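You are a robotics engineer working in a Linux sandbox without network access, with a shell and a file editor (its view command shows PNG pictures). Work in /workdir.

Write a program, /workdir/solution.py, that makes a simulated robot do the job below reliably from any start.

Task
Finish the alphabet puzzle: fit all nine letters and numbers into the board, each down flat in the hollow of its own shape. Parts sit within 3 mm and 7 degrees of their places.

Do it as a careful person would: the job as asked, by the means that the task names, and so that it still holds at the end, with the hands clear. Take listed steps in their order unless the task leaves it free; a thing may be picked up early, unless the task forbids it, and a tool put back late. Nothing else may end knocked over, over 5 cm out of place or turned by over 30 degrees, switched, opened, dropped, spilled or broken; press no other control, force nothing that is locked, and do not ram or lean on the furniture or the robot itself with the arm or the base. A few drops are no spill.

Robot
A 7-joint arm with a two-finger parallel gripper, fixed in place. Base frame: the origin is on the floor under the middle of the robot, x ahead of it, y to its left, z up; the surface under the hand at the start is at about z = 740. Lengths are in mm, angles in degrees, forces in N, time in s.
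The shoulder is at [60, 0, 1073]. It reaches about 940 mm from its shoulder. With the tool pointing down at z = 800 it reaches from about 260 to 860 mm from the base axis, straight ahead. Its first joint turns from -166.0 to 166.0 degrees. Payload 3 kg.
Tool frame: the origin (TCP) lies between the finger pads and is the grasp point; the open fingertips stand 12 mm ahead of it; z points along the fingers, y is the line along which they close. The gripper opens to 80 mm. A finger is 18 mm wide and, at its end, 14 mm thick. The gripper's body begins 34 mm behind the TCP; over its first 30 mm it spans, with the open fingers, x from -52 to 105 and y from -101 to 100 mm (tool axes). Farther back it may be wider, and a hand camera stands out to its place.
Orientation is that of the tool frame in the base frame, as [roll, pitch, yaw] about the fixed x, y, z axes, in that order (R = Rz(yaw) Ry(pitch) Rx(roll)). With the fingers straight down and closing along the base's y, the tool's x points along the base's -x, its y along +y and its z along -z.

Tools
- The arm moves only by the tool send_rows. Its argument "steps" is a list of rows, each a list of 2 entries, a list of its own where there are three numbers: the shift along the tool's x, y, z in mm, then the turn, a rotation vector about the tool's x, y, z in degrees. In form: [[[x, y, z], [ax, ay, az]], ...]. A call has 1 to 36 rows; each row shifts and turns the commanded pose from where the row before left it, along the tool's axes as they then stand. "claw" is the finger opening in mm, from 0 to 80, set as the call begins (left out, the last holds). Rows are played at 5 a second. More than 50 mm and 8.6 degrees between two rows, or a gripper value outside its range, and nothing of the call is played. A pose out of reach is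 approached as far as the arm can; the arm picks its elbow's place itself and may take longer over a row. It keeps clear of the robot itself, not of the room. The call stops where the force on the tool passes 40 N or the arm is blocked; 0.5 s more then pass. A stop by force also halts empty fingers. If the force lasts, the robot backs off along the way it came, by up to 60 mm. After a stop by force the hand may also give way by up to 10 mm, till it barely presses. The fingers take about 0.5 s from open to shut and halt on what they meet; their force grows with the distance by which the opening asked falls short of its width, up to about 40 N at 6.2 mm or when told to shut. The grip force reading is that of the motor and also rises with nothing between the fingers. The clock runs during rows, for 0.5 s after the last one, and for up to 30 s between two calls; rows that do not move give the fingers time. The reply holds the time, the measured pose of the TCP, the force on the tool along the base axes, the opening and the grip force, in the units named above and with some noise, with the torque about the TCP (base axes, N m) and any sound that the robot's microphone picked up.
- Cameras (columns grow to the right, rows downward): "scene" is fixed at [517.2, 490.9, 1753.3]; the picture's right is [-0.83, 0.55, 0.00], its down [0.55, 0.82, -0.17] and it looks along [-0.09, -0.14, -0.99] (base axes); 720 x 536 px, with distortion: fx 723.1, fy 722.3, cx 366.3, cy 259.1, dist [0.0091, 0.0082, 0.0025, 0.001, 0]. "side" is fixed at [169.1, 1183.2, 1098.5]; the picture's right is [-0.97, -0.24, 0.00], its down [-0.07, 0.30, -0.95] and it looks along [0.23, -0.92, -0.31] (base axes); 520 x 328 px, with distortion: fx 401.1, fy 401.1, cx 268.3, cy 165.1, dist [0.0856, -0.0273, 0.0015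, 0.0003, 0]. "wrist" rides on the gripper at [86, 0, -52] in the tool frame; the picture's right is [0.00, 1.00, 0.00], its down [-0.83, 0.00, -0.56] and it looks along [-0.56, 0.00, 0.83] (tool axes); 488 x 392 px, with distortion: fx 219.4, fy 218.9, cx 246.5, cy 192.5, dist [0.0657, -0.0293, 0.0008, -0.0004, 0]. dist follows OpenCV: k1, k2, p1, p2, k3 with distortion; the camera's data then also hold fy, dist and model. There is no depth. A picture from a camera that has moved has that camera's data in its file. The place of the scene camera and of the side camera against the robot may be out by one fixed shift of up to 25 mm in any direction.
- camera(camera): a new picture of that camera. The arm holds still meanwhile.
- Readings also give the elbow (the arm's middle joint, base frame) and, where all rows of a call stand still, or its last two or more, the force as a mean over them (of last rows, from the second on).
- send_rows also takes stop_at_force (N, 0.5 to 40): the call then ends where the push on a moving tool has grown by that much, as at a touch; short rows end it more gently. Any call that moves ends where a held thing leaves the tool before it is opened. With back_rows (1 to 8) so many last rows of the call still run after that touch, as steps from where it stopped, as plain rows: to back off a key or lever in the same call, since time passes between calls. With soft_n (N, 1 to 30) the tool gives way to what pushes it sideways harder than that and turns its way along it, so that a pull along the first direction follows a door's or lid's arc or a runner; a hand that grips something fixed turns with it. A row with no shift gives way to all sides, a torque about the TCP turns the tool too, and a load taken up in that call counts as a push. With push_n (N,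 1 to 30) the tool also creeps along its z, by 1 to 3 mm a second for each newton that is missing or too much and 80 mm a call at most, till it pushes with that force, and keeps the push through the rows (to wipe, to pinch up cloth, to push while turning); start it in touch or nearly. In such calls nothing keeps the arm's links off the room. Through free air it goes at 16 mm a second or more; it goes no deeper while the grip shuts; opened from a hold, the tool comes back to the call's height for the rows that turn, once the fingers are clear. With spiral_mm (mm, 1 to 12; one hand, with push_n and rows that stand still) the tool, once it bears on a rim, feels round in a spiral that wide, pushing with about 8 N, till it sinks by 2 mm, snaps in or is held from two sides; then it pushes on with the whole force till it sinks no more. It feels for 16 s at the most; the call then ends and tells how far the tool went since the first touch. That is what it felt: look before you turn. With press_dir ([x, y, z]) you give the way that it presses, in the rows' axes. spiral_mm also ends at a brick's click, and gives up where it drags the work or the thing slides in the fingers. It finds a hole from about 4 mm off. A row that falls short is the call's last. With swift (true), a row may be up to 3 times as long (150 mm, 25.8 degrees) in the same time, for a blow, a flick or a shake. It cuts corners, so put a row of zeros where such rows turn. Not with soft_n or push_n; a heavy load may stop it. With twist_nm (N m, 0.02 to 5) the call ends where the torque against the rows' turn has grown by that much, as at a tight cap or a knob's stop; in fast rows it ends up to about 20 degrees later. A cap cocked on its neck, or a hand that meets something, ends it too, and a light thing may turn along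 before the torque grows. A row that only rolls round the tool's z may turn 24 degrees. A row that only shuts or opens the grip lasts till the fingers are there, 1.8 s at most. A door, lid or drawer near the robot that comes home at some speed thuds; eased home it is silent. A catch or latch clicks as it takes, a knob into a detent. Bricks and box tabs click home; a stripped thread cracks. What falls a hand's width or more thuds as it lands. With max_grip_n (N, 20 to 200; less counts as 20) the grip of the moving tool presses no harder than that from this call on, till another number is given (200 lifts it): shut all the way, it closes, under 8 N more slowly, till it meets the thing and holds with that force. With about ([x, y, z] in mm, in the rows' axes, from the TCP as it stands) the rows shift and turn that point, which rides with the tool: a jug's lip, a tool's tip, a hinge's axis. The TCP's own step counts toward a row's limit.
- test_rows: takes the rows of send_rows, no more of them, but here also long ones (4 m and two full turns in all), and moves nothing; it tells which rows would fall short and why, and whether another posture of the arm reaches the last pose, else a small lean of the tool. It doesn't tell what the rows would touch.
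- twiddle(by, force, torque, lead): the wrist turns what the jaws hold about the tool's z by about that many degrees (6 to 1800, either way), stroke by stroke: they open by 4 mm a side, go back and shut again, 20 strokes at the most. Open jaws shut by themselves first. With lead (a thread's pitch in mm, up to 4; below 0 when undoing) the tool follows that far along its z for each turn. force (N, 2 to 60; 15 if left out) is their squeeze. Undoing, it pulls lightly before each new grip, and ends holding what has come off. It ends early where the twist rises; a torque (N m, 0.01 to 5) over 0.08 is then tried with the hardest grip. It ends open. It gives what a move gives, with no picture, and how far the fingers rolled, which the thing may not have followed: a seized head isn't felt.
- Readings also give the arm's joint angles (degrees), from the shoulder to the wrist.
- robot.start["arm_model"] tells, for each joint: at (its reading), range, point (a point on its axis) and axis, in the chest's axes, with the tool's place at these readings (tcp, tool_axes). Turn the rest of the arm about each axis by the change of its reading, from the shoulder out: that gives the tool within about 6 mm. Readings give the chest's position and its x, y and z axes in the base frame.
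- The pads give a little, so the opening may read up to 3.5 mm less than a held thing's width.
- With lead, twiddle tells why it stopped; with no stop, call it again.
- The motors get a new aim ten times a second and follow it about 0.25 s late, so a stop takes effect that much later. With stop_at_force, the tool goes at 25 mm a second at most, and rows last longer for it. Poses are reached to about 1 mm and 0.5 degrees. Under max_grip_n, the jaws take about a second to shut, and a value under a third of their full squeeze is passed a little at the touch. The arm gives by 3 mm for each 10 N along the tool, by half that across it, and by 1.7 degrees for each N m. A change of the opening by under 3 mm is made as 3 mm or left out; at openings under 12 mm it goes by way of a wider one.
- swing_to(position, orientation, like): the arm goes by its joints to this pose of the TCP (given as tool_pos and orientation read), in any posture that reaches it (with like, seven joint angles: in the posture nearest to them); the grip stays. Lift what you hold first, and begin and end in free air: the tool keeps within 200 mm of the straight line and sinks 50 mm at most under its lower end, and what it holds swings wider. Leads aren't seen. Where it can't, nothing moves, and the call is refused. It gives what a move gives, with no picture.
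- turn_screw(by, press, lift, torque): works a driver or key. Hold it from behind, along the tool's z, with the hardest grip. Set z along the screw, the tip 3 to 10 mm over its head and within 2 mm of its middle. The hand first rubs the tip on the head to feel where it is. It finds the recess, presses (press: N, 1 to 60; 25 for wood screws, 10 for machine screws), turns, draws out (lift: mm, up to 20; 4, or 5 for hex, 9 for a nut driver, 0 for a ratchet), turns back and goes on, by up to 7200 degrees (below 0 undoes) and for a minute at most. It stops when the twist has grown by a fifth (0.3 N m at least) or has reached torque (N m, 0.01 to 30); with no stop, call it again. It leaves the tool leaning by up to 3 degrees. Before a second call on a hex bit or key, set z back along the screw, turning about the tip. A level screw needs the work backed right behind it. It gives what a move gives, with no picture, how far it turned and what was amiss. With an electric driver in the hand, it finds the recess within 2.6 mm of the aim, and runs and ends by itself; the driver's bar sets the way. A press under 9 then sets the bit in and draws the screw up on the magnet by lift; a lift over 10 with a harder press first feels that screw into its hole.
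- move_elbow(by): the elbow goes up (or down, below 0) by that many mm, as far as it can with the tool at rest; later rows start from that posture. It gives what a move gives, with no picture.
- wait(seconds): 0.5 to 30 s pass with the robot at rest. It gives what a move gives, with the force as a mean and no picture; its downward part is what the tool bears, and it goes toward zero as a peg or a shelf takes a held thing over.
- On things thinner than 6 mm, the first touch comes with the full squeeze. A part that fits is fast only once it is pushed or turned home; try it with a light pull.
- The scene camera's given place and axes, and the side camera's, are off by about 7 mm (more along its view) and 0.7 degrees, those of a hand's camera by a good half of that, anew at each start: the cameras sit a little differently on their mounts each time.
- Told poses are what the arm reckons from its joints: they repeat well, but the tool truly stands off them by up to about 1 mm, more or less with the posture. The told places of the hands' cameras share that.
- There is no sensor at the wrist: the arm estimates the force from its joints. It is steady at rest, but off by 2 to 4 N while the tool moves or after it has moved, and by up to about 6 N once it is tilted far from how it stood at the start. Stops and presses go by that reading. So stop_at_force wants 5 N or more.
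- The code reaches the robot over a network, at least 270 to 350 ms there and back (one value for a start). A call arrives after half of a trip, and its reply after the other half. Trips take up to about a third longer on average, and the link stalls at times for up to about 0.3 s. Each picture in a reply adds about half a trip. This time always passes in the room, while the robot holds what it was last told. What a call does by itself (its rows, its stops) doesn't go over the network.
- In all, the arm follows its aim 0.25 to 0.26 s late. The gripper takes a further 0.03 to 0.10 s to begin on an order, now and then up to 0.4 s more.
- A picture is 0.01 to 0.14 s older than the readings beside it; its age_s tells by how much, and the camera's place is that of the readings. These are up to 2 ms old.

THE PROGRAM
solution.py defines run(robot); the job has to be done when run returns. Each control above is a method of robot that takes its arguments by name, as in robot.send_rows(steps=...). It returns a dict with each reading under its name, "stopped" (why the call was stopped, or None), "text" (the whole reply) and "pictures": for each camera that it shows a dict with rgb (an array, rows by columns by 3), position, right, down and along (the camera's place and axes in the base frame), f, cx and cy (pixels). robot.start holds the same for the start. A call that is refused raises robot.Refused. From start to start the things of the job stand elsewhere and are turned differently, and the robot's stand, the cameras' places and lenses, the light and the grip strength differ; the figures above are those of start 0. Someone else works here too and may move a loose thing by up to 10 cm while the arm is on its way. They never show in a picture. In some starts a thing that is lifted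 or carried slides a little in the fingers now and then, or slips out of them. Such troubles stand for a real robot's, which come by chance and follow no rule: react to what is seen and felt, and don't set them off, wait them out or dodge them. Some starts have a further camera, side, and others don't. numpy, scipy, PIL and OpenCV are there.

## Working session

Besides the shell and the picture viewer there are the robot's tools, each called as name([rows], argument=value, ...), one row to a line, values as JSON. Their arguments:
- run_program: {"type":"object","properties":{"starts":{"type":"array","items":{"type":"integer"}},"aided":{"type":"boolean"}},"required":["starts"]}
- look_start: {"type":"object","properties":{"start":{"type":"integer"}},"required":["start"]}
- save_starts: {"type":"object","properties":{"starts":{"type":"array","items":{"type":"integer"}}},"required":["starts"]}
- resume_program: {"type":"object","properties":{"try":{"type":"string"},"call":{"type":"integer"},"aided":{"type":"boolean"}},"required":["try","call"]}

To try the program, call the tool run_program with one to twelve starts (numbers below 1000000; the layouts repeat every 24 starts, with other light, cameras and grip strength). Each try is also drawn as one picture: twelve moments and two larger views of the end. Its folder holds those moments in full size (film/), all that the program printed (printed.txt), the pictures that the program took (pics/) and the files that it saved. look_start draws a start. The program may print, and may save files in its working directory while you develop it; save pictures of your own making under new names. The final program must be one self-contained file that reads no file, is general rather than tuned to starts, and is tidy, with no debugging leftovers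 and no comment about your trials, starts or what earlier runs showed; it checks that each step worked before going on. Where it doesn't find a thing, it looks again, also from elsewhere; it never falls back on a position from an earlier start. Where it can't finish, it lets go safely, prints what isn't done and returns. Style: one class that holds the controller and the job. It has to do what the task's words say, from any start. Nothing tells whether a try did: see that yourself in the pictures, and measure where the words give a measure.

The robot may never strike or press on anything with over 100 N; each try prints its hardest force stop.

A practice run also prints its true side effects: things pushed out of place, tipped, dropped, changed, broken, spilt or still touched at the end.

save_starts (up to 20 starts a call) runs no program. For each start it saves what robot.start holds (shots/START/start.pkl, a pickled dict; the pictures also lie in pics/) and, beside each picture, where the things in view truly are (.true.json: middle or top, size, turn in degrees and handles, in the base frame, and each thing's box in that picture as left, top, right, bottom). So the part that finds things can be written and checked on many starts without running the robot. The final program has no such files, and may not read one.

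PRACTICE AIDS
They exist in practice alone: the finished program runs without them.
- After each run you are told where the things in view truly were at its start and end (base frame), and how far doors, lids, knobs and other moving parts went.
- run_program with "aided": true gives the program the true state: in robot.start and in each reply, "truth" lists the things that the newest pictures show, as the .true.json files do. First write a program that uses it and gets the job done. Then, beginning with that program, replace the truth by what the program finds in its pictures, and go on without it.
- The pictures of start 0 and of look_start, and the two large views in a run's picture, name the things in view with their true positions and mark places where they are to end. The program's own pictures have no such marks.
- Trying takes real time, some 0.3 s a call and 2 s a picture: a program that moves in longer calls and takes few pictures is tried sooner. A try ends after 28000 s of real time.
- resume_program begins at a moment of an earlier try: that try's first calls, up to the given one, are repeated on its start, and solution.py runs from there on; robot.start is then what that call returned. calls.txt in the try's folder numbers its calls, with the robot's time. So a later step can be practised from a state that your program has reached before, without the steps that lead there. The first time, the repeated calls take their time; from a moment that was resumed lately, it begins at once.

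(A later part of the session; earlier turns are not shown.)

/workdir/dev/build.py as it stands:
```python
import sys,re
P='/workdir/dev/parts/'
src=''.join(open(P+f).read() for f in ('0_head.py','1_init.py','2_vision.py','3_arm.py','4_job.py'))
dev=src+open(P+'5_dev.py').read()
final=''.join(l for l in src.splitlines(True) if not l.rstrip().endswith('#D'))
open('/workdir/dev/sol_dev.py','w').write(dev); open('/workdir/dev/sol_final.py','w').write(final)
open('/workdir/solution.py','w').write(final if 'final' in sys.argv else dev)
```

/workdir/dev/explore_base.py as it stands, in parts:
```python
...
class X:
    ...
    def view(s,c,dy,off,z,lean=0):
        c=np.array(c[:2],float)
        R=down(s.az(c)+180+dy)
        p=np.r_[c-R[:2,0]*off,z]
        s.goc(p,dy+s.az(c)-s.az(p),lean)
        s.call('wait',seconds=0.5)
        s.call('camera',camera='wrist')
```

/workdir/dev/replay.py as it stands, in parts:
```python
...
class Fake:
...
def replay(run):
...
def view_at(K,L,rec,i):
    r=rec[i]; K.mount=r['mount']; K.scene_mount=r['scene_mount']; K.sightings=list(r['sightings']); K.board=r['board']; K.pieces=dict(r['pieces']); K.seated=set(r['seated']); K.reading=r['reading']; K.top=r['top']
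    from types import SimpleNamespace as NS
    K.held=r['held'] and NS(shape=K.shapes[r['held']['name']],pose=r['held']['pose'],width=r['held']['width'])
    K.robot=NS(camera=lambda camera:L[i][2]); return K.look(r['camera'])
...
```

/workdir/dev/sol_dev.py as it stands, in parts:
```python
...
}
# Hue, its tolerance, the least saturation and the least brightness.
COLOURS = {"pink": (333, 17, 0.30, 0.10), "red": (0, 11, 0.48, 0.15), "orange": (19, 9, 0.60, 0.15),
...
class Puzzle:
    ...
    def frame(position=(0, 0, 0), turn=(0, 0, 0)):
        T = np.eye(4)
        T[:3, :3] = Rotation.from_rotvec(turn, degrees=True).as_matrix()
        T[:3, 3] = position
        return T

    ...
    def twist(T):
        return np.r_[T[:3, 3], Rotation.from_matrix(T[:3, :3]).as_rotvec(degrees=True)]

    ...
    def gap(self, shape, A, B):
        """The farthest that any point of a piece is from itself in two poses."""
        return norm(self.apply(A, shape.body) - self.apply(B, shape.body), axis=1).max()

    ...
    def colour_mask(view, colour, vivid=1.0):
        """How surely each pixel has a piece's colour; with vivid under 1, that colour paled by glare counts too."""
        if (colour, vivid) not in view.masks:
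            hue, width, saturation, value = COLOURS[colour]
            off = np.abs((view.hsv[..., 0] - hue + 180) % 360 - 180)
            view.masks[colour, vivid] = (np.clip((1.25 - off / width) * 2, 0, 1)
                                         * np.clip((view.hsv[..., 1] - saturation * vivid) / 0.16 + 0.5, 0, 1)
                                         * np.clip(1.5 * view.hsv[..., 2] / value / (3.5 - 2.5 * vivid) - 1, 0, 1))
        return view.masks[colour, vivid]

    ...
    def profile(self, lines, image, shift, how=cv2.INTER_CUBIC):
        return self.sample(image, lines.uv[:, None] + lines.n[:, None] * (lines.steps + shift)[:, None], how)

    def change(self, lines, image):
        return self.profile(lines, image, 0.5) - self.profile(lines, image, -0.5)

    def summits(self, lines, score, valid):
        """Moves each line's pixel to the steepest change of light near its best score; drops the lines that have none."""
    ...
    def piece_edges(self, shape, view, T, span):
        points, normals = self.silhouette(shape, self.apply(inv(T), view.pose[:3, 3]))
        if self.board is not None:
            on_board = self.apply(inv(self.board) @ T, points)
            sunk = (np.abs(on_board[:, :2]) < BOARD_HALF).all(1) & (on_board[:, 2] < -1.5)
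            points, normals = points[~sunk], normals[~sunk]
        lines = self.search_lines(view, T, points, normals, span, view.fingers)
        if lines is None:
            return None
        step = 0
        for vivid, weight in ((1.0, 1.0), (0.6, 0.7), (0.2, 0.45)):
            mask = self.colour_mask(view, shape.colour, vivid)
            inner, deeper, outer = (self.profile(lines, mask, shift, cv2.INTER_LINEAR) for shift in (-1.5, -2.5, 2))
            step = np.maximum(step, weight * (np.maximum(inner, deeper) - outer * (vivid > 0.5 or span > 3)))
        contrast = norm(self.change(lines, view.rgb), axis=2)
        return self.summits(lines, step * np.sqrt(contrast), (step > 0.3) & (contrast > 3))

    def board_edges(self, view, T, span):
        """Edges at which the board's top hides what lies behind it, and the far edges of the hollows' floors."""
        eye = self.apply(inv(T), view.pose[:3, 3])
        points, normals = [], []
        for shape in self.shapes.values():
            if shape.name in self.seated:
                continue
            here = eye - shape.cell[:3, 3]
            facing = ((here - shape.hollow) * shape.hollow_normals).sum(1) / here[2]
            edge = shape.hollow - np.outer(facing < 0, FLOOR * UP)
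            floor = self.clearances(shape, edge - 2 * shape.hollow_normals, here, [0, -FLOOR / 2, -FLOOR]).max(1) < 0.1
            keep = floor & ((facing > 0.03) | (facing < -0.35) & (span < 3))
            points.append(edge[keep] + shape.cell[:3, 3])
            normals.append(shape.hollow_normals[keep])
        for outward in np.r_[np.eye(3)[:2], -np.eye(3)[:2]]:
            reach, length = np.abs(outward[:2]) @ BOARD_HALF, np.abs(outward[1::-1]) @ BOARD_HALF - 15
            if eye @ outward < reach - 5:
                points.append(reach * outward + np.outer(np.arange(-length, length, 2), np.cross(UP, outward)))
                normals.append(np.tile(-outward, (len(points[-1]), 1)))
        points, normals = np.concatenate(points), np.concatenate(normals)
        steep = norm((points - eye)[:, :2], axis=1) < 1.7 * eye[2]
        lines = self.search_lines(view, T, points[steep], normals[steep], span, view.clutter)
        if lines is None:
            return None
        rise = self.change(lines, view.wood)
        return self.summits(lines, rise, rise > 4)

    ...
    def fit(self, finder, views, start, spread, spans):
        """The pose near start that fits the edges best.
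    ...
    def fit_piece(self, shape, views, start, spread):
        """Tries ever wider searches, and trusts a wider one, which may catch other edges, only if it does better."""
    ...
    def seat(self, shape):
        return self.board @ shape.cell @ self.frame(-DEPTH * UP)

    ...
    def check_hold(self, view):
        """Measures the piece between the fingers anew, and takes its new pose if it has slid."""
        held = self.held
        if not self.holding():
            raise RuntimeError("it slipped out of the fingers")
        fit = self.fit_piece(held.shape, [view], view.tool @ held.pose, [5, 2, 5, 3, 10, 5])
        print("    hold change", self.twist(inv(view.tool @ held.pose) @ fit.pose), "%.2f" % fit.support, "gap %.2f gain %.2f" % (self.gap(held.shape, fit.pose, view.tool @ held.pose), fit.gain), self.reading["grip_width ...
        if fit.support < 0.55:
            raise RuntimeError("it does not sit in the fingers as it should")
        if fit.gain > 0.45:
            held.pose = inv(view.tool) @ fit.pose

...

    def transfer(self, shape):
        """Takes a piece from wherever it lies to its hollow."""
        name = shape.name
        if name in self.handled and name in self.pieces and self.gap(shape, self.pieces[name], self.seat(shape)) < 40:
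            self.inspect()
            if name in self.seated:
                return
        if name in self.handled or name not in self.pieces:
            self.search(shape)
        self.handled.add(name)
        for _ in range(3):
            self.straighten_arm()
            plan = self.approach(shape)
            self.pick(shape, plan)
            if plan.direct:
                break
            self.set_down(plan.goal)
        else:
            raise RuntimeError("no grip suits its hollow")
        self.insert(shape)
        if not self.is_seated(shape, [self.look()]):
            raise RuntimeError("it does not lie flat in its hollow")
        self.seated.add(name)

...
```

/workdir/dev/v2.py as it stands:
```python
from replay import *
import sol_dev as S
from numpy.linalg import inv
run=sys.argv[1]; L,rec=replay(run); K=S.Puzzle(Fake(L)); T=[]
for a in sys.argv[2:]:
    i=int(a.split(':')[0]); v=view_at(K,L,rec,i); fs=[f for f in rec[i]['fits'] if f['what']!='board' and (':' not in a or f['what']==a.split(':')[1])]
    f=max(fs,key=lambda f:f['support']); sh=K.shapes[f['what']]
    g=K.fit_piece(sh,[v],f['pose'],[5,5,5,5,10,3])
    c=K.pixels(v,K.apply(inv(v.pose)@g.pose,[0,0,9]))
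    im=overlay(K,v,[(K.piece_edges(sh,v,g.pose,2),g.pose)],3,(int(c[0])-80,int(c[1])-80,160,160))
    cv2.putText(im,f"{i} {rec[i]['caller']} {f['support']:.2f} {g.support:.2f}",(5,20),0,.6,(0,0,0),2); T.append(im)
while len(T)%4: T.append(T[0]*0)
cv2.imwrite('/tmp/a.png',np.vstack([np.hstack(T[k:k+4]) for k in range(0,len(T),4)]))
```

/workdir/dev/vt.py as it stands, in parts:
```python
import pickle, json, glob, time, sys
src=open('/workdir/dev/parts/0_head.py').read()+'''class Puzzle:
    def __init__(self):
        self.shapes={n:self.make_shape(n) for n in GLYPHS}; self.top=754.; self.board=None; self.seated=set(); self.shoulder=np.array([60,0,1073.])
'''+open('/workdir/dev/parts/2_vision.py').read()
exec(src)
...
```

View /tmp/a.png

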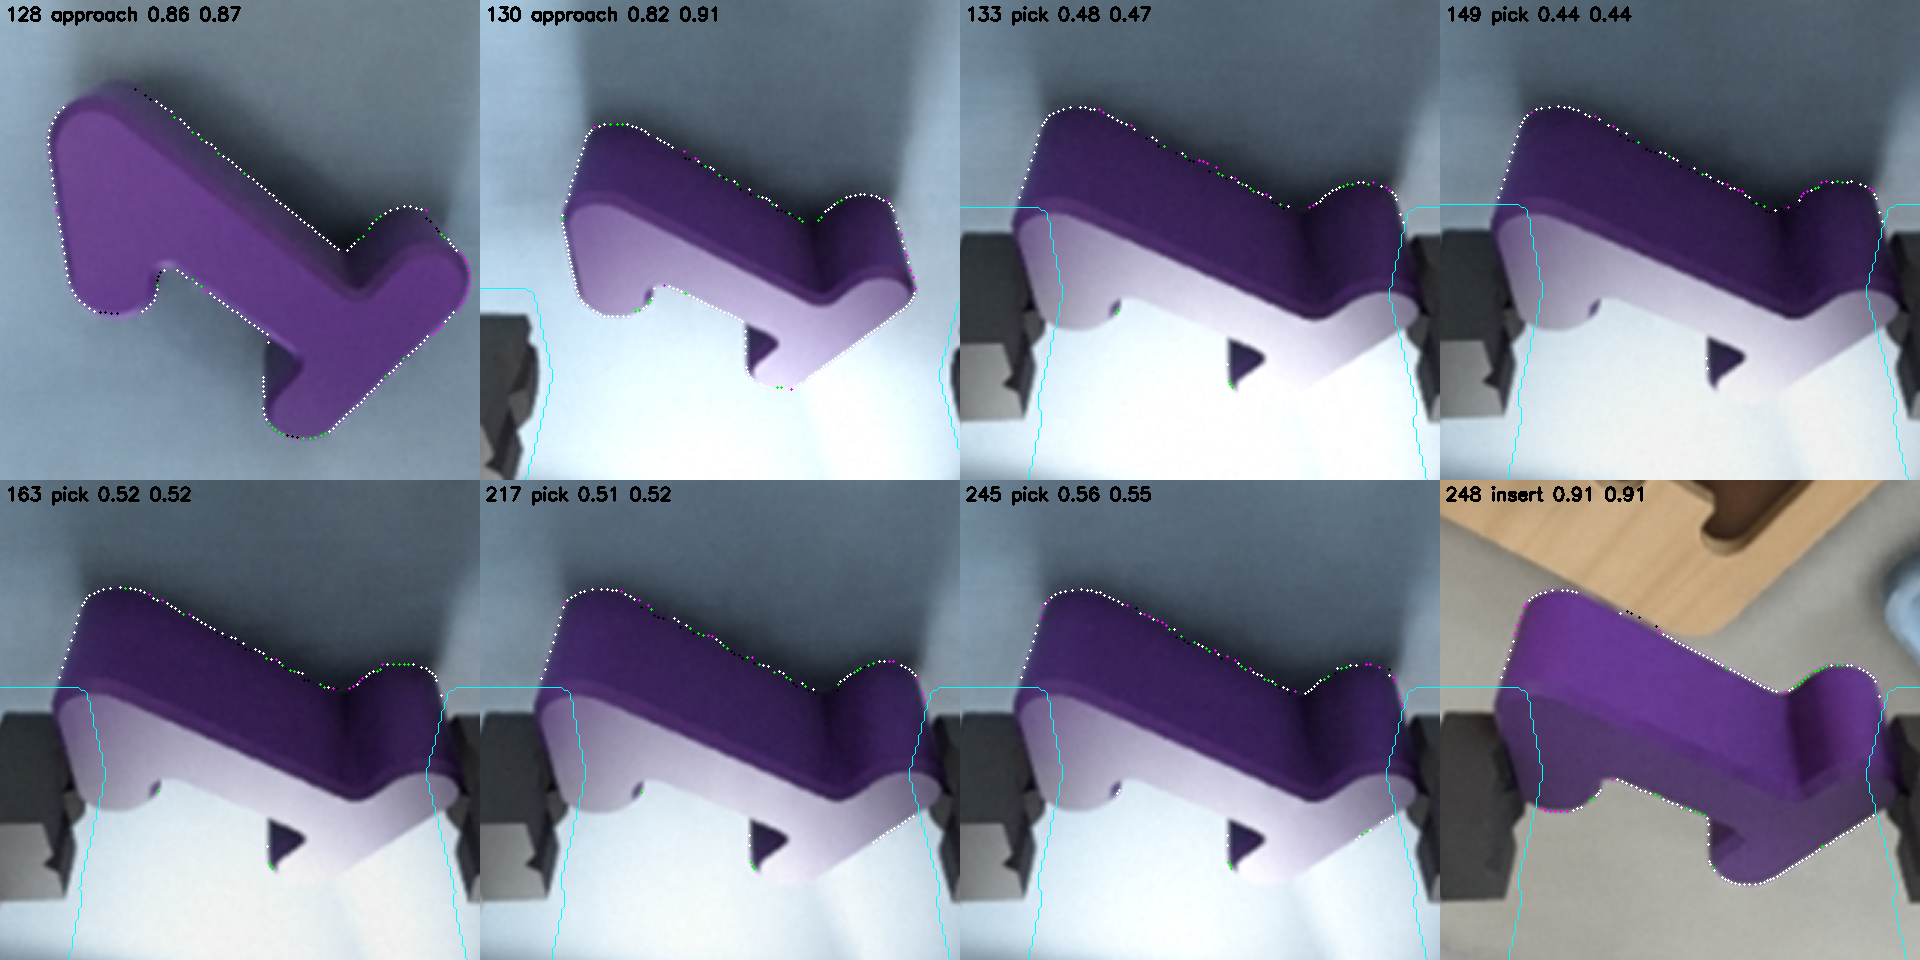

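```bash
cd /workdir/dev && cat > t_seat.py <<'E'
from replay import *
import sol_dev as S
from numpy.linalg import inv
for run in sys.argv[1:]:
    L,rec=replay(run); K=S.Puzzle(Fake(L)); ids=sorted(rec)
    for n,i in enumerate(ids):
        r=rec[i]
        if r['caller']=='transfer': views=[view_at(K,L,rec,i)]
        elif r['caller']=='inspect' and rec[ids[n-1]]['caller']=='inspect' and r['fits']:
            views=[view_at(K,L,rec,ids[n-1]),view_at(K,L,rec,i)]
            b=[f for f in r['fits'] if f['what']=='board'][0]
            with contextlib.redirect_stdout(io.StringIO()): 
                old=K.board.copy()
                print(run,i,'board',K.twist(inv(K.board)@b['pose']),b['support'],file=sys.stderr)
        else: continue
        for name in dict.fromkeys(f['what'] for f in r['fits'] if f['what']!='board'):
            sh=K.shapes[name]; seat=K.seat(sh); F=lambda *w:K.piece_edges(sh,*w)
            t=K.fit(F,views,seat,[.5,.5,.1,.1,.1,1],(3,2,2))
            f=K.fit_piece(sh,views,t.pose,[3,3,3,5,5,5])
            each=[K.fit(F,[v],t.pose,[.01]*6,(2,)).support for v in views]
            print(run,i,len(views),name,'tight',K.twist(inv(seat)@t.pose)[[0,1,2,5]],'%.2f'%t.support,np.array(each),'free',K.twist(inv(seat)@f.pose),'%.2f gain %.2f'%(f.support,f.gain))
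E
python t_seat.py 010_start8 010_start22 010_start1 2>&1
```

```text
010_start8 205 board [ 0.24  0.33 -0.31  0.   -0.   -0.03] 0.9436619718309859
010_start8 262 board [ 0.76  0.65 -0.51  0.   -0.   -0.01] 0.986046511627907
010_start8 267 board [ 0.02  0.2  -0.08 -0.   -0.    0.  ] 0.995475113122172
010_start8 272 board [ 0.04 -0.08  0.17  0.    0.   -0.01] 0.9953488372093023
010_start22 185 board [-0.68  0.74 -0.08  0.    0.    0.03] 0.9707317073170731
010_start22 190 board [-0.02 -0.23  0.09  0.   -0.   -0.02] 0.9900497512437811
010_start8 32 1 b tight [-0.02  0.49 -0.05 -0.24] 0.79 [0.79] free [-0.03  0.3  -0.22 -0.03  0.02 -0.17] 0.80 gain 0.10
010_start8 50 1 a tight [ 0.07 -0.24 -0.02  0.12] 0.91 [0.91] free [ 0.01 -0.08 -0.23  2.04  1.79  1.93] 0.93 gain 0.19
010_start8 68 1 c tight [ 0.6  -0.04 -0.03 -0.24] 0.90 [0.89] free [ 0.55  0.03 -0.08  0.26  1.57 -0.57] 0.92 gain 0.16
010_start8 86 1 B tight [-0.72 -0.35 -0.05  0.07] 0.87 [0.87] free [-0.74 -0.15 -0.21  0.03 -0.01  0.06] 0.88 gain 0.12
010_start8 106 1 2 tight [-0.29 -0.87 -0.1  -0.01] 0.92 [0.92] free [-0.32 -0.17 -0.6   0.2   0.2  -0.04] 0.89 gain 0.12
010_start8 125 1 A tight [-0.25 -0.1   0.01 -0.36] 0.95 [0.95] free [-0.2  -0.34  0.13  0.04  0.09 -0.37] 0.97 gain 0.06
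010_start8 182 1 3 tight [-0.42 -0.54  0.03 -0.11] 0.71 [0.69] free [ 0.32 -2.68 -1.75 -1.5  -2.5  -0.55] 0.82 gain 0.59
010_start8 200 1 C tight [ 0.51 -0.71 -0.02  0.3 ] 0.84 [0.84] free [ 1.12 -1.32  0.63 -0.04 -0.05  3.4 ] 0.85 gain 0.28
010_start8 205 2 3 tight [-0.9   0.1  -0.03 -0.11] 0.57 [0.   0.75] free [-0.52  0.41 -0.54  0.99 -1.93  0.28] 0.62 gain 0.22
010_start8 205 2 b tight [ 0.37  0.38  0.02 -0.61] 0.79 [0.91 0.77] free [ 0.13  0.55 -0.1  -1.39  0.99 -0.46] 0.81 gain 0.09
010_start8 205 2 B tight [-0.5  -0.41  0.06  0.44] 0.88 [0.89 0.95] free [-0.64 -0.32  0.25 -0.79  0.47  0.67] 0.91 gain 0.06
010_start8 205 2 c tight [ 0.33 -0.11  0.05 -0.26] 0.82 [0.81 0.82] free [ 0.43 -0.11  0.04  0.42 -0.79  0.14] 0.84 gain 0.11
010_start8 205 2 C tight [-0.04 -0.81  0.02  0.35] 0.44 [0.86 0.  ] free [-0.2  -0.64  0.32  0.41  0.02  0.88] 0.53 gain 0.10
010_start8 205 2 1 tight [-0.  0.  0. -0.] 0.00 [0. 0.] free [-0.  0.  0.  0. -0. -0.] 0.00 gain 0.00
010_start8 205 2 2 tight [-0.36 -0.68  0.03 -0.13] 0.89 [0.92 0.9 ] free [-0.44 -0.72  0.04 -0.17  0.32 -0.11] 0.90 gain 0.06
010_start8 205 2 A tight [-0.01 -0.56  0.01 -1.03] 0.83 [0.83 0.91] free [ 0.04 -0.81 -0.12 -1.38 -0.35 -0.71] 0.84 gain 0.09
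010_start8 205 2 a tight [ 0.36 -0.19 -0.03 -0.26] 0.90 [0.95 0.9 ] free [ 0.39 -0.23 -0.04 -2.6  -0.16  0.44] 0.90 gain 0.20
010_start8 257 1 1 tight [ 0.07  0.38 -0.04  0.27] 0.93 [0.93] free [-0.08  0.26 -0.2  -0.01 -0.24  0.39] 0.94 gain 0.05
010_start8 262 2 3 tight [-0.5  -0.1  -0.02 -0.37] 0.69 [0.   0.73] free [-0.08  0.17 -0.5   0.34 -2.31 -0.24] 0.67 gain 0.24
010_start8 262 2 b tight [ 0.73  0.21 -0.07 -0.48] 0.81 [0.92 0.79] free [ 0.39  0.42 -0.46 -1.27  1.73 -0.06] 0.82 gain 0.19
010_start8 262 2 B tight [-0.06 -0.47 -0.05  0.38] 0.85 [0.85 0.95] free [-0.06 -0.33  0.06 -1.61 -0.21  0.59] 0.90 gain 0.14
010_start8 262 2 c tight [ 0.74 -0.02 -0.05 -0.34] 0.82 [0.86 0.82] free [ 1.05  0.01 -0.26  0.14 -1.3  -0.41] 0.84 gain 0.17
010_start8 262 2 C tight [ 0.28 -0.57  0.01  0.26] 0.38 [0.84 0.  ] free [-0.01 -0.31  0.45  0.53  0.5   0.66] 0.62 gain 0.03
010_start8 262 2 1 tight [ 0.87  0.12 -0.09  0.37] 0.84 [0.84 0.88] free [ 0.75  0.34 -0.5  -0.26 -1.06  0.42] 0.87 gain 0.18
010_start8 262 2 2 tight [ 0.15 -0.83 -0.07 -0.03] 0.91 [0.95 0.92] free [ 0.11 -0.86 -0.17  0.03  0.11 -0.18] 0.94 gain 0.09
010_start8 262 2 A tight [ 0.45 -0.8  -0.03 -0.84] 0.86 [0.85 0.89] free [ 0.35 -1.03 -0.32 -1.31 -0.07 -0.41] 0.87 gain 0.16
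010_start8 262 2 a tight [ 0.86 -0.4  -0.12 -0.25] 0.91 [0.93 0.91] free [ 0.84 -0.45 -0.31 -2.28 -0.25  0.4 ] 0.90 gain 0.21
010_start8 267 2 3 tight [-1.04 -0.37 -0.03  0.14] 0.75 [0.   0.77] free [-0.36  0.3  -0.93  2.5  -2.88  1.28] 0.65 gain 0.32
010_start8 267 2 b tight [ 0.28 -0.22  0.03 -0.34] 0.82 [0.88 0.82] free [-0.16 -0.21 -0.05 -1.26  2.13 -0.19] 0.85 gain 0.11
010_start8 267 2 B tight [-0.72 -1.04  0.09 -0.03] 0.85 [0.84 0.89] free [-0.79 -1.17  0.35 -0.42  0.07 -0.23] 0.86 gain 0.06
010_start8 267 2 c tight [ 0.18 -0.6   0.17 -0.46] 0.80 [0.81 0.8 ] free [ 0.26 -0.61  0.29 -0.08 -0.83 -0.66] 0.81 gain 0.16
010_start8 267 2 C tight [-0.19 -1.44  0.04  0.08] 0.57 [0.84 0.  ] free [-0.31 -1.31  0.39  0.36 -0.02  0.79] 0.67 gain 0.05
010_start8 267 2 1 tight [-0.05 -0.27  0.    0.26] 0.88 [0.97 0.88] free [ 0.06 -0.22 -0.03 -0.52 -1.07  0.62] 0.86 gain 0.15
010_start8 267 2 2 tight [-0.55 -1.22  0.1  -0.06] 0.92 [0.92 0.92] free [-0.53 -1.32  0.24 -0.24 -0.03 -0.06] 0.91 gain 0.07
010_start8 267 2 A tight [-0.25 -1.47  0.06 -0.54] 0.83 [0.83 0.92] free [-0.32 -1.95 -0.08 -1.94 -0.61  0.16] 0.85 gain 0.14
010_start8 267 2 a tight [ 0.03 -0.98  0.06  0.01] 0.90 [0.93 0.9 ] free [ 0.12 -1.13  0.2  -1.67 -0.27  0.87] 0.91 gain 0.13
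010_start8 272 2 3 tight [-0.72 -0.31 -0.01  0.19] 0.47 [0.   0.74] free [-0.69 -0.36  0.05  0.3  -1.48 -0.01] 0.61 gain 0.27
010_start8 272 2 b tight [ 0.24 -0.2   0.1  -0.25] 0.86 [0.86 0.9 ] free [-0.1  -0.26  0.29 -0.95  1.38 -0.3 ] 0.88 gain 0.20
010_start8 272 2 B tight [-0.72 -1.1   0.18  0.21] 0.81 [0.81 0.95] free [-0.67 -1.12  0.58 -0.63 -0.31  0.28] 0.83 gain 0.17
010_start8 272 2 c tight [ 0.15 -0.69  0.22 -0.39] 0.81 [0.82 0.81] free [ 0.21 -0.7   0.49  0.2  -0.95 -0.32] 0.83 gain 0.24
010_start8 272 2 C tight [-0.18 -1.69  0.04  0.4 ] 0.58 [0.84 0.  ] free [-0.3  -1.48  0.41  0.4  -0.47  1.02] 0.58 gain 0.13
010_start8 272 2 1 tight [-0.2  -0.35  0.03  0.17] 0.86 [0.93 0.86] free [-0.07 -0.35  0.1  -0.42 -0.77  0.51] 0.88 gain 0.13
010_start8 272 2 2 tight [-0.6  -1.26  0.14  0.05] 0.89 [0.91 0.89] free [-0.65 -1.46  0.46 -0.17  0.31  0.09] 0.90 gain 0.20
010_start8 272 2 A tight [-0.23 -1.42  0.07 -0.8 ] 0.80 [0.78 0.87] free [-0.22 -1.88  0.24 -1.51 -0.28 -0.37] 0.86 gain 0.25
010_start8 272 2 a tight [-0.04 -0.95  0.1  -0.17] 0.90 [0.9 0.9] free [ 0.05 -1.14  0.35 -1.71 -0.1   0.69] 0.92 gain 0.18
010_start22 32 1 b tight [-0.29  0.19 -0.01 -0.63] 0.67 [0.68] free [-0.31 -0.06 -0.86 -4.04 -0.14 -0.41] 0.73 gain 0.37
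010_start22 49 1 a tight [-0.75 -0.18  0.    0.  ] 0.97 [0.98] free [-0.75 -0.38  0.17 -0.5  -0.16 -0.07] 0.98 gain 0.02
010_start22 67 1 c tight [-0.04 -0.4   0.03 -0.31] 0.92 [0.9] free [ 0.3  -0.47  0.35 -0.16  1.07 -0.66] 0.92 gain 0.15
010_start22 84 1 B tight [-0.69 -0.25 -0.03  0.1 ] 0.87 [0.87] free [-0.77 -0.05 -0.2   0.02  0.3   0.13] 0.89 gain 0.11
010_start22 102 1 2 tight [-0.06 -0.8   0.06  0.07] 0.88 [0.88] free [ 0.15 -0.4   0.44 -0.06 -0.22  0.23] 0.86 gain 0.07
010_start22 124 1 A tight [-0.64  0.04  0.   -0.16] 0.84 [0.84] free [-0.91  0.37 -0.31  0.66  1.   -0.08] 0.86 gain 0.17
010_start22 141 1 1 tight [-0.05  0.42 -0.02 -0.13] 0.92 [0.92] free [-0.13  0.38 -0.1  -0.14  0.17 -0.06] 0.93 gain 0.03
010_start22 161 1 3 tight [-1.17  0.8  -0.05 -0.17] 0.63 [0.63] free [-1.09  0.2  -0.94 -2.24 -0.4  -0.31] 0.73 gain 0.34
010_start22 179 1 C tight [0.61 0.   0.03 0.21] 0.65 [0.65] free [ 1.91 -0.06  1.16  2.83 -1.91  5.02] 0.85 gain 0.57
010_start22 185 2 B tight [-0.83  0.23 -0.03  0.17] 0.90 [0.92 0.95] free [-0.96 -0.17 -0.51  3.82  0.58  0.04] 0.89 gain 0.24
010_start22 185 2 C tight [-0.28  0.53 -0.01  0.15] 0.83 [0.83 0.97] free [-0.25  0.59 -0.01  0.16 -0.31  0.2 ] 0.83 gain 0.03
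010_start22 185 2 1 tight [-0.67  0.84  0.04 -0.19] 0.82 [0.   0.82] free [-0.77  0.99 -0.03  0.38 -0.14 -0.41] 0.85 gain 0.04
010_start22 185 2 a tight [-1.35  0.19  0.01 -0.07] 0.88 [0.92 0.88] free [-1.6  -0.01 -0.25 -1.11  0.54 -0.46] 0.90 gain 0.09
010_start22 185 2 2 tight [-0.52  0.66 -0.05  0.29] 0.83 [0.93 0.82] free [-0.37  0.67  0.04  1.02 -0.39  0.5 ] 0.82 gain 0.15
010_start22 185 2 A tight [-0.32  0.06  0.02 -0.85] 0.68 [0.8  0.74] free [-0.73  0.13 -0.1   1.68  0.98 -1.3 ] 0.76 gain 0.15
010_start22 185 2 c tight [-0.4   0.2   0.02 -0.05] 0.90 [0.9  0.89] free [-0.43  0.21  0.07 -0.08  0.03 -0.14] 0.88 gain 0.00
010_start22 185 2 3 tight [-1.67  1.12 -0.01 -0.07] 0.76 [1.   0.77] free [-2.08  1.35  0.01  1.41  1.95  0.68] 0.80 gain 0.25
010_start22 185 2 b tight [-0.27  0.47 -0.01 -0.68] 0.64 [0.71 0.76] free [-0.86  0.77  0.17  2.84  3.61 -1.86] 0.69 gain 0.25
010_start22 190 2 B tight [-0.31 -0.34 -0.02  0.05] 0.56 [0.56 0.93] free [-0.28 -0.61 -0.4   2.44  0.14  0.36] 0.62 gain 0.21
010_start22 190 2 C tight [ 0.51 -0.18  0.02  0.08] 0.82 [0.82 0.95] free [ 0.47 -0.14  0.11  0.18  0.09  0.2 ] 0.83 gain 0.02
010_start22 190 2 1 tight [-0.28  0.04  0.01 -0.08] 0.85 [0.   0.84] free [-0.52  0.17 -0.19  0.49  0.52 -0.35]010_start22 195 board [ 0.12  0.36 -0.08 -0.    0.    0.  ] 0.9950738916256158
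010_start22 222 board [0.15 0.11 0.14 0.   0.   0.06] 0.9751243781094527
010_start1 195 board [ 0.57 -0.53 -0.14 -0.   -0.   -0.05] 1.0
 0.86 gain 0.09
010_start22 190 2 a tight [-0.57 -0.27 -0.04  0.25] 0.90 [0.96 0.9 ] free [-0.76 -0.47 -0.31  1.21 -0.04  0.42] 0.86 gain 0.16
010_start22 190 2 2 tight [ 0.11 -0.14 -0.12  0.63] 0.86 [0.94 0.86] free [ 0.12 -0.17 -0.08  1.32  0.25  0.71] 0.87 gain 0.17
010_start22 190 2 A tight [ 0.79 -0.67 -0.   -0.36] 0.83 [0.81 0.8 ] free [ 0.03 -0.85 -0.28  2.48  1.7  -0.97] 0.81 gain 0.11
010_start22 190 2 c tight [ 0.33 -0.51 -0.03 -0.21] 0.88 [0.88 0.89] free [ 0.44 -0.52 -0.12  0.08 -0.39 -0.2 ] 0.86 gain 0.07
010_start22 190 2 3 tight [-0.94  0.27 -0.03 -0.1 ] 0.80 [1.   0.79] free [-1.36  0.55 -0.17  2.03  2.71  1.22] 0.81 gain 0.34
010_start22 190 2 b tight [ 0.15  0.15 -0.05 -0.46] 0.47 [0.45 0.76] free [ 0.03  0.09  0.63  5.42  2.47 -2.14] 0.68 gain 0.28
010_start22 195 2 B tight [-0.07  0.03 -0.02  0.29] 0.71 [0.68 0.96] free [-0.27 -0.09 -0.38  1.54  1.28  0.31] 0.83 gain 0.22
010_start22 195 2 C tight [0.58 0.   0.02 0.07] 0.82 [0.82 0.91] free [0.54 0.05 0.1  0.16 0.11 0.12] 0.83 gain 0.05
010_start22 195 2 1 tight [-0.03  0.52  0.01 -0.18] 0.85 [0.   0.85] free [-0.29  0.72 -0.26  0.44  0.26 -0.44] 0.86 gain 0.07
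010_start22 195 2 a tight [-0.54 -0.21 -0.   -0.01] 0.90 [0.94 0.9 ] free [-0.6  -0.3  -0.11 -0.15 -0.09  0.09] 0.90 gain 0.04
010_start22 195 2 2 tight [ 0.27  0.23 -0.05  0.47] 0.86 [0.88 0.86] free [0.37 0.2  0.11 1.31 0.12 0.51] 0.87 gain 0.15
010_start22 195 2 A tight [ 0.75 -0.05 -0.   -0.74] 0.68 [0.72 0.68] free [ 0.36  0.09 -0.21  1.83  1.34 -1.36] 0.71 gain 0.09
010_start22 195 2 c tight [ 0.41 -0.23  0.06 -0.2 ] 0.87 [0.87 0.91] free [ 0.45 -0.25  0.11  0.15 -0.22 -0.13] 0.87 gain 0.06
010_start22 195 2 3 tight [-0.89  0.72 -0.02  0.1 ] 0.74 [1.   0.76] free [-1.29  1.01 -0.18  1.18  2.68  0.55] 0.79 gain 0.22
010_start22 195 2 b tight [ 0.4   0.08 -0.03 -0.93] 0.75 [0.76 0.8 ] free [ 0.05  0.27  0.34  3.4   3.17 -2.03] 0.75 gain 0.26
010_start22 217 1 b tight [ 0.17  0.5  -0.06  0.02] 0.64 [0.64] free [-0.02 -0.77 -1.73 -3.51 -0.12  0.42] 0.74 gain 0.43
010_start22 222 2 B tight [-0.28 -0.05  0.06  0.45] 0.73 [0.74 0.94] free [-0.41 -0.21 -0.11  2.13  0.46  1.03] 0.79 gain 0.13
010_start22 222 2 C tight [0.28 0.26 0.06 0.11] 0.81 [0.81 0.88] free [ 0.24  0.3   0.22 -0.38 -0.27 -0.12] 0.81 gain 0.12
010_start22 222 2 1 tight [-0.01  0.42  0.03 -0.13] 0.80 [0.   0.87] free [ 0.09  0.36  0.2  -0.12  0.22 -0.02] 0.85 gain 0.06
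010_start22 222 2 a tight [-0.78 -0.27  0.06 -0.  ] 0.92 [0.93 0.92] free [-0.76 -0.19  0.2   0.53  0.14 -0.06] 0.92 gain 0.07
010_start22 222 2 2 tight [0.28 0.27 0.02 0.46] 0.77 [0.89 0.78] free [ 0.53  0.24  0.27  1.1  -0.57  0.64] 0.83 gain 0.20
010_start22 222 2 A tight [ 0.56  0.03 -0.02 -0.43] 0.22 [0.73 0.  ] free [-0.17 -1.72 -2.4  -4.14 -2.84  0.75] 0.84 gain 0.46
010_start22 222 2 c tight [ 0.35 -0.04  0.09 -0.09] 0.89 [0.88 0.94] free [ 0.31 -0.03  0.26  0.33  0.12  0.06] 0.90 gain 0.08
010_start22 222 2 3 tight [-0.61  0.91  0.02  0.61] 0.72 [0.   0.74] free [-1.08  1.33 -0.09  2.18  3.14  1.95] 0.81 gain 0.36
010_start22 222 2 b tight [0.82 0.48 0.01 0.08] 0.57 [0.58 0.85] free [ 0.19  0.78 -0.04  0.6   3.19  0.21] 0.63 gain 0.23
010_start1 36 1 b tight [-0.05  0.18  0.01  0.15] 0.77 [0.78] free [-0.05  0.53  0.1  -0.83  0.01  0.25] 0.80 gain 0.09
010_start1 54 1 a tight [-0.17 -0.05  0.01  0.22] 0.91 [0.92] free [-0.28 -0.36  0.12  1.9   0.44  0.6 ] 0.91 gain 0.14
010_start1 72 1 c tight [ 0.53  0.19 -0.04 -0.28] 0.89 [0.9] free [ 0.37  0.28 -0.18  0.19  1.19 -1.07] 0.90 gain 0.12
010_start1 90 1 B tight [-0.05  0.3  -0.03 -0.06] 0.65 [0.66] free [-0.02  0.13 -0.26 -0.48 -0.02 -0.19] 0.67 gain 0.06
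010_start1 108 1 2 tight [-0.03 -0.09 -0.    0.02] 0.86 [0.85] free [ 0.01 -0.07 -0.02  0.23 -0.35  0.12] 0.85 gain 0.08
010_start1 131 1 A tight [ 0.6  -1.   -0.07 -0.47] 0.95 [0.95] free [ 1.18 -0.13 -0.98  0.42 -2.03 -0.64] 0.94 gain 0.16
010_start1 151 1 1 tight [-0.59 -0.15 -0.05  0.33] 0.90 [0.9] free [-0.43 -0.03 -0.22  0.07 -0.1   0.42] 0.90 gain 0.04
010_start1 169 1 3 tight [ 0.03 -0.07  0.    0.33] 0.86 [0.87] free [-0.07  0.19 -0.21  0.4   0.26  0.18] 0.88 gain 0.06
010_start1 190 1 C tight [0.78 0.25 0.   0.01] 0.86 [0.85] free [0.99 0.06 0.4  0.36 0.77 0.71] 0.92 gain 0.27
010_start1 195 2 B tight [-0.07  0.01 -0.04 -0.16] 0.89 [0.98 0.89] free [-0.1   0.04 -0.08  0.09 -0.09 -0.22] 0.89 gain 0.03
010_start1 195 2 C tight [0.29 0.28 0.03 0.02] 0.87 [0.87 0.96] free [0.26 0.25 0.12 0.1  0.65 0.17] 0.87 gain 0.10
010_start1 195 2 1 tight [-0.88 -0.19 -0.01  0.  ] 0.90 [0.99 0.9 ] free [-0.79 -0.11  0.07  0.46 -0.53  0.12] 0.90 gain 0.06
010_start1 195 2 a tight [-0.64 -0.63 -0.11  0.2 ] 0.73 [0.91 0.73] free [-0.75 -0.57 -0.43 -0.31  1.52  0.39] 0.78 gain 0.13
010_start1 195 2 2 tight [-0.44 -0.   -0.03 -0.11] 0.86 [0.85 0.9 ] free [-0.31 -0.01 -0.13  0.14 -1.1   0.12] 0.83 gain 0.05
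010_start1 195 2 A tight [ 0.65 -1.52 -0.12 -0.42] 0.80 [0.76 0.93] free [ 0.16 -1.18 -0.47 -1.54  3.45 -0.31] 0.95 gain 0.30
010_start1 195 2 c tight [ 0.24 -0.08  0.01 -0.24] 0.86 [0.86 0.92] free [ 0.22 -0.17  0.05 -0.75  0.37 -1.06] 0.94 gain 0.11
010_start1 195 2 3 tight [-0.19 -0.47  0.02  0.16] 0.82 [0.82 0.83] free [ 0.05 -0.83 -0.15 -0.07 -2.21  0.32] 0.79 gain 0.17
010_start1 195 2 b tight [-0.34  0.34 -0.06  0.22] 0.80 [0.96 0.79] free [-0.3   0.38 -0.05  0.5  -0.87 -0.17] 0.79 gain 0.09
```

```bash
cd /workdir/dev && python - <<'E'
import re
p='parts/2_vision.py'; s=open(p).read()
old=s[s.index("        contrast = norm(self.change(lines, view.rgb), axis=2)\n        return self.summits(lines, step"):s.index("    def board_edges")]
new='''        contrast = norm(self.change(lines, view.rgb), axis=2)
        if span <= 3:
            inner = self.profile(lines, view.hsv, -2, cv2.INTER_NEAREST)
            step = np.maximum(step, 0.31 * ((inner[..., 1] < 0.25) & (inner[..., 2] > 0.55) & (contrast > 10)))
        return self.summits(lines, step * np.sqrt(contrast), (step > 0.3) & (contrast > 3))

'''
s=s.replace(old,new); open(p,'w').write(s)
E
cp sol_dev.py sol_old.py; python build.py
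cat > t_cmp.py <<'E'
from replay import *
import sol_dev as S, sol_old as O
from numpy.linalg import inv
import collections
st=collections.defaultdict(list)
for run in sys.argv[1:]:
    L,rec=replay(run); Ks=[O.Puzzle(Fake(L)),S.Puzzle(Fake(L))]
    for i in sorted(rec):
        r=rec[i]; fs=[f for f in r['fits'] if f['what']!='board']
        if not fs or r['caller'] in('inspect','search'): continue
        f=max(fs,key=lambda f:f['support']); out=[]
        for K in Ks:
            v=view_at(K,L,rec,i); sh=K.shapes[f['what']]
            g=K.fit_piece(sh,[v],f['pose'],[5,5,.1,.3,.3,10])
            w=K.fit_piece(sh,[v],f['pose']@K.frame([25,25,0],[0,0,70]),[5,5,5,10,10,10])
            out.append((g,w))
        d=K.gap(sh,out[0][0].pose,out[1][0].pose)
        wrong=[o[1].support if K.gap(sh,o[1].pose,f['pose'])>6 else 0 for o in out]
        st[r['caller']].append([out[0][0].support,out[1][0].support,d,*wrong])
        if d>.3 or out[1][0].support<.7 or wrong[1]>.5: print(run,i,r['caller'],f['what'],np.array(st[r['caller']][-1]))
for k,v in st.items(): v=np.array(v); print(k,len(v),'min',v.min(0),'mean',v.mean(0),'max',v.max(0))
E
(python t_cmp.py 010_start8 010_start22 010_start1 > /tmp/o1 2>&1 &  python t_cmp.py 010_start10 010_start11 010_start19 > /tmp/o2 2>&1; wait); cat /tmp/o1 /tmp/o2
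```

```text
010_start8 75 pick B [0.94 0.94 0.   0.67 0.67]
010_start8 99 insert 2 [0.96 0.96 0.   0.51 0.51]
010_start22 74 pick B [0.97 0.97 0.   0.56 0.56]
010_start22 77 insert B [0.9  0.9  0.   0.55 0.55]
010_start22 80 insert B [0.92 0.92 0.   0.6  0.6 ]
010_start22 98 insert 2 [0.63 0.63 0.   0.09 0.09]
010_start1 90 transfer B [0.68 0.68 0.   0.   0.  ]
approach 66 min [0.72 0.72 0.   0.   0.  ] mean [0.89 0.89 0.   0.05 0.06] max [1.   1.   0.01 0.32 0.32]
pick 33 min [0.47 0.74 0.   0.   0.  ] mean [0.86 0.91 0.03 0.07 0.09] max [1.   1.   0.21 0.67 0.67]
insert 56 min [0.63 0.63 0.   0.   0.  ] mean [0.93 0.93 0.   0.1  0.1 ] max [1.  1.  0.  0.6 0.6]
transfer 28 min [0.68 0.68 0.   0.   0.  ] mean [0.86 0.86 0.   0.04 0.06] max [0.97 0.97 0.   0.16 0.43]
010_start10 90 transfer B [0.68 0.68 0.   0.   0.  ]
010_start11 82 pick B [0.99 0.99 0.   0.63 0.63]
010_start11 85 insert B [0.99 0.99 0.   0.52 0.52]
010_start11 88 insert B [0.99 0.99 0.   0.51 0.51]
010_start19 82 pick B [0.94 0.94 0.   0.54 0.54]
010_start19 85 insert B [0.94 0.94 0.   0.56 0.56]
010_start19 88 insert B [1.   1.   0.   0.54 0.54]
approach 57 min [0.72 0.72 0.   0.   0.  ] mean [0.91 0.91 0.   0.08 0.09] max [1.   1.   0.   0.25 0.27]
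pick 28 min [0.84 0.84 0.   0.   0.  ] mean [0.94 0.94 0.   0.13 0.13] max [1.   1.   0.01 0.63 0.63]
insert 54 min [0.7 0.8 0.  0.  0. ] mean [0.92 0.93 0.   0.14 0.14] max [1.   1.   0.07 0.56 0.56]
transfer 27 min [0.68 0.68 0.   0.   0.  ] mean [0.86 0.86 0.   0.02 0.02] max [0.96 0.96 0.   0.15 0.15]
```

```bash
cd /workdir/dev && python v2.py 010_start22 98 95 32 161 179 217 && cp /tmp/a.png /tmp/b.png && python v2.py 010_start1 90 && python -c "
import cv2,numpy as np
a=cv2.imread('/tmp/a.png');b=cv2.imread('/tmp/b.png');b[480:,960:1440]=a[:,:480];cv2.imwrite('/tmp/a.png',b)"; grep -n -A8 "pic 95" ../runs/010_start22/printed.txt
```

```text
107:    [pic 95]
108-    hold change [-0.15 -0.14 -0.13 -0.19 -0.01  0.28] 0.84 gap 0.39 gain 0.15 35.4
109-    board change [-0.28 -0.02 -0.05 -0.    0.   -0.02] 0.98
110-    [pic 98]
111-    hold change [-0.08 -0.22 -0.12 -0.11 -0.21  0.19] 0.63 gap 0.39 gain 0.14 35.4
112-    board change [ 0.08 -0.14 -0.38  0.   -0.    0.  ] 0.97
113-    settle [ 0.13 -0.22  0.65  0.02 -0.08 -0.29]
114-    INSERT (0, 0) [-0.14 -0.35  0.36 -0.03 -0.17  0.21] [1.4, -1.0, 3.0]
115-    [pic 102]
```

View /tmp/a.png

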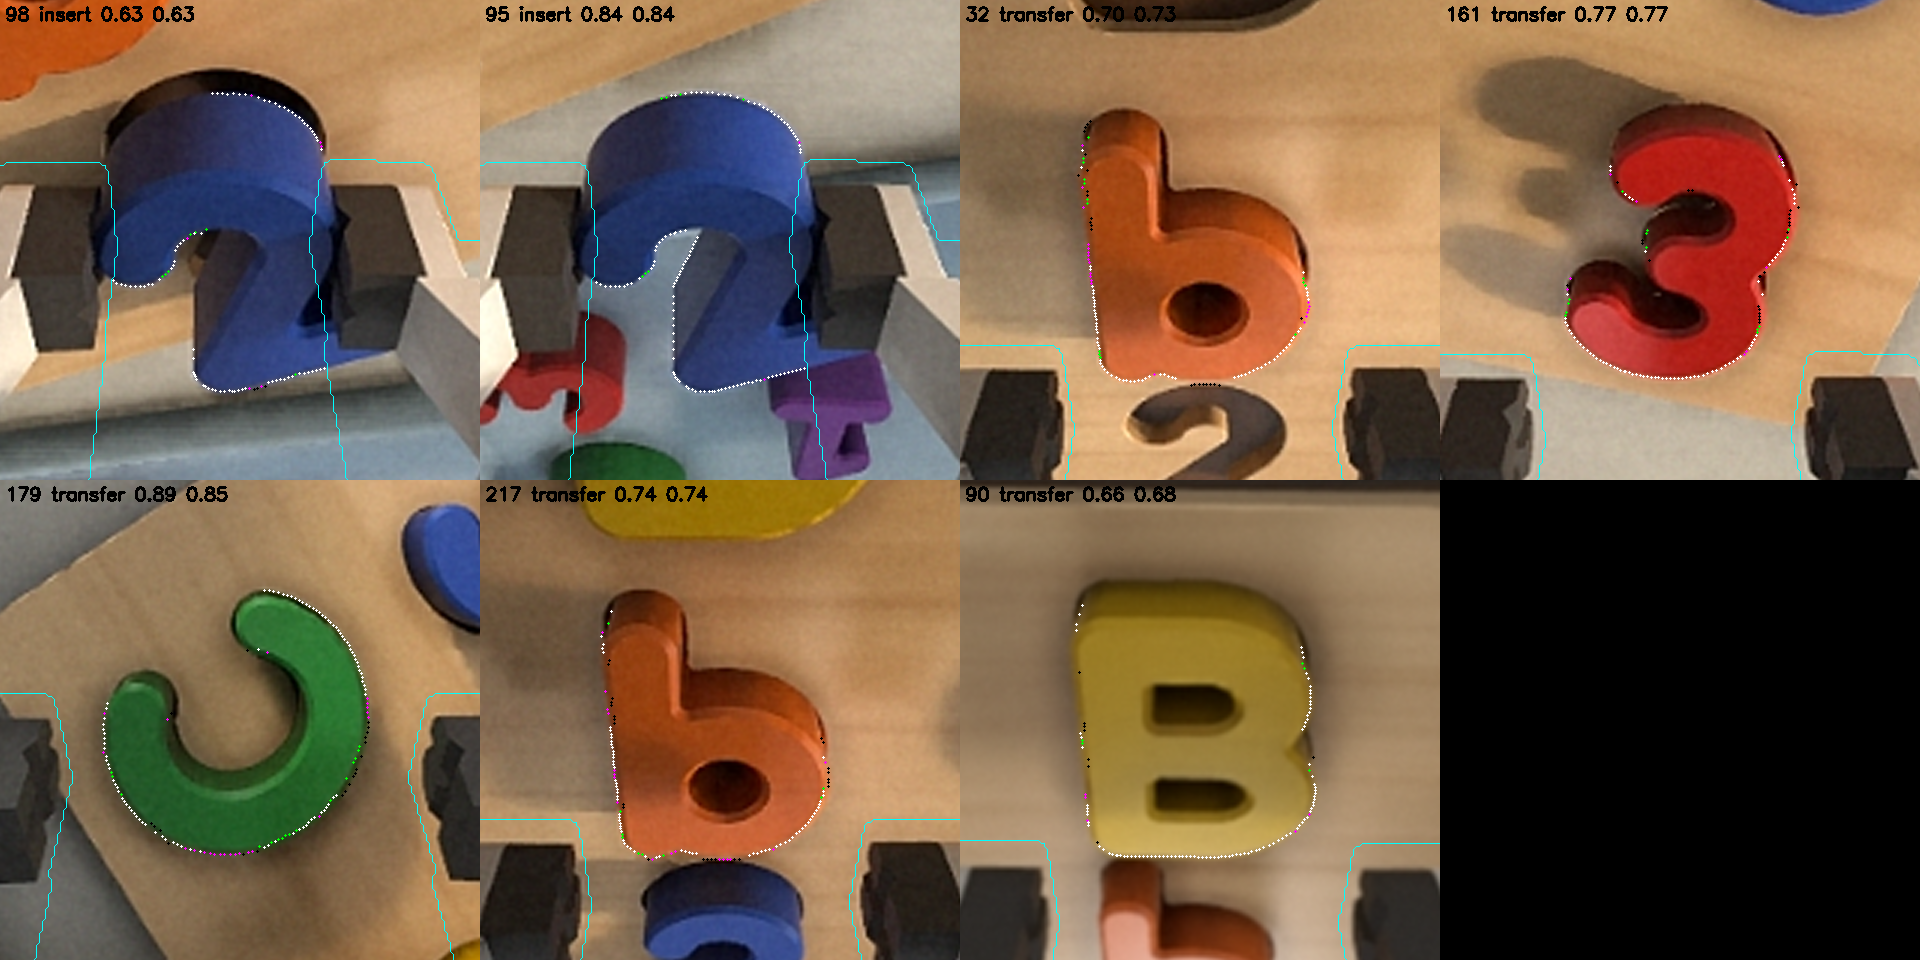

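```bash
cd /workdir/dev && cp sol_dev.py sol_old.py && python - <<'E'
p='parts/0_head.py'; s=open(p).read()
old=s[s.index("# Hue, its tolerance"):s.index("GAMMA =")]
new='''# Hue, its tolerance, the least saturation, the least brightness, and how far the hue drifts where it pales.
COLOURS = {"pink": (333, 17, 0.30, 0.10, 0), "red": (0, 11, 0.48, 0.15, 0), "orange": (19, 9, 0.60, 0.15, 0),
           "yellow": (46, 9, 0.56, 0.15, 0), "green": (125, 40, 0.25, 0.06, 0), "blue": (226, 14, 0.50, 0.06, 25),
           "purple": (275, 26, 0.28, 0.06, 15)}
'''
s=s.replace(old,new); open(p,'w').write(s)
p='parts/2_vision.py'; s=open(p).read()
s=s.replace('''            hue, width, saturation, value = COLOURS[colour]
''','''            hue, width, saturation, value, drift = COLOURS[colour]
            hue, width = hue + drift * (1 - vivid), width + drift * (1 - vivid)
''')
open(p,'w').write(s)
E
python build.py
(python t_cmp.py 010_start8 010_start22 010_start1 > /tmp/o1 2>&1 &  python t_cmp.py 010_start10 010_start11 010_start19 > /tmp/o2 2>&1; wait); cat /tmp/o1 /tmp/o2 | grep -v " B "
```

```text
010_start8 93 pick 2 [0.98 0.98 0.   0.37 0.58]
010_start8 99 insert 2 [0.96 0.96 0.   0.51 0.54]
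010_start22 98 insert 2 [0.63 0.67 0.01 0.09 0.1 ]
approach 66 min [0.72 0.72 0.   0.   0.  ] mean [0.89 0.89 0.   0.06 0.06] max [1.   1.   0.02 0.32 0.32]
pick 33 min [0.74 0.74 0.   0.   0.  ] mean [0.91 0.91 0.   0.09 0.09] max [1.   1.   0.02 0.67 0.67]
insert 56 min [0.63 0.67 0.   0.   0.  ] mean [0.93 0.94 0.01 0.1  0.11] max [1.   1.   0.06 0.6  0.6 ]
transfer 28 min [0.68 0.68 0.   0.   0.  ] mean [0.86 0.86 0.01 0.06 0.07] max [0.97 0.97 0.09 0.43 0.43]
approach 57 min [0.72 0.72 0.   0.   0.  ] mean [0.91 0.91 0.   0.09 0.09] max [1.   1.   0.01 0.27 0.27]
pick 28 min [0.84 0.84 0.   0.   0.  ] mean [0.94 0.94 0.   0.13 0.12] max [1.   1.   0.   0.63 0.63]
insert 54 min [0.8 0.8 0.  0.  0. ] mean [0.93 0.94 0.01 0.14 0.14] max [1.   1.   0.05 0.56 0.56]
transfer 27 min [0.68 0.68 0.   0.   0.  ] mean [0.86 0.85 0.01 0.02 0.02] max [0.96 0.95 0.09 0.15 0.15]
```

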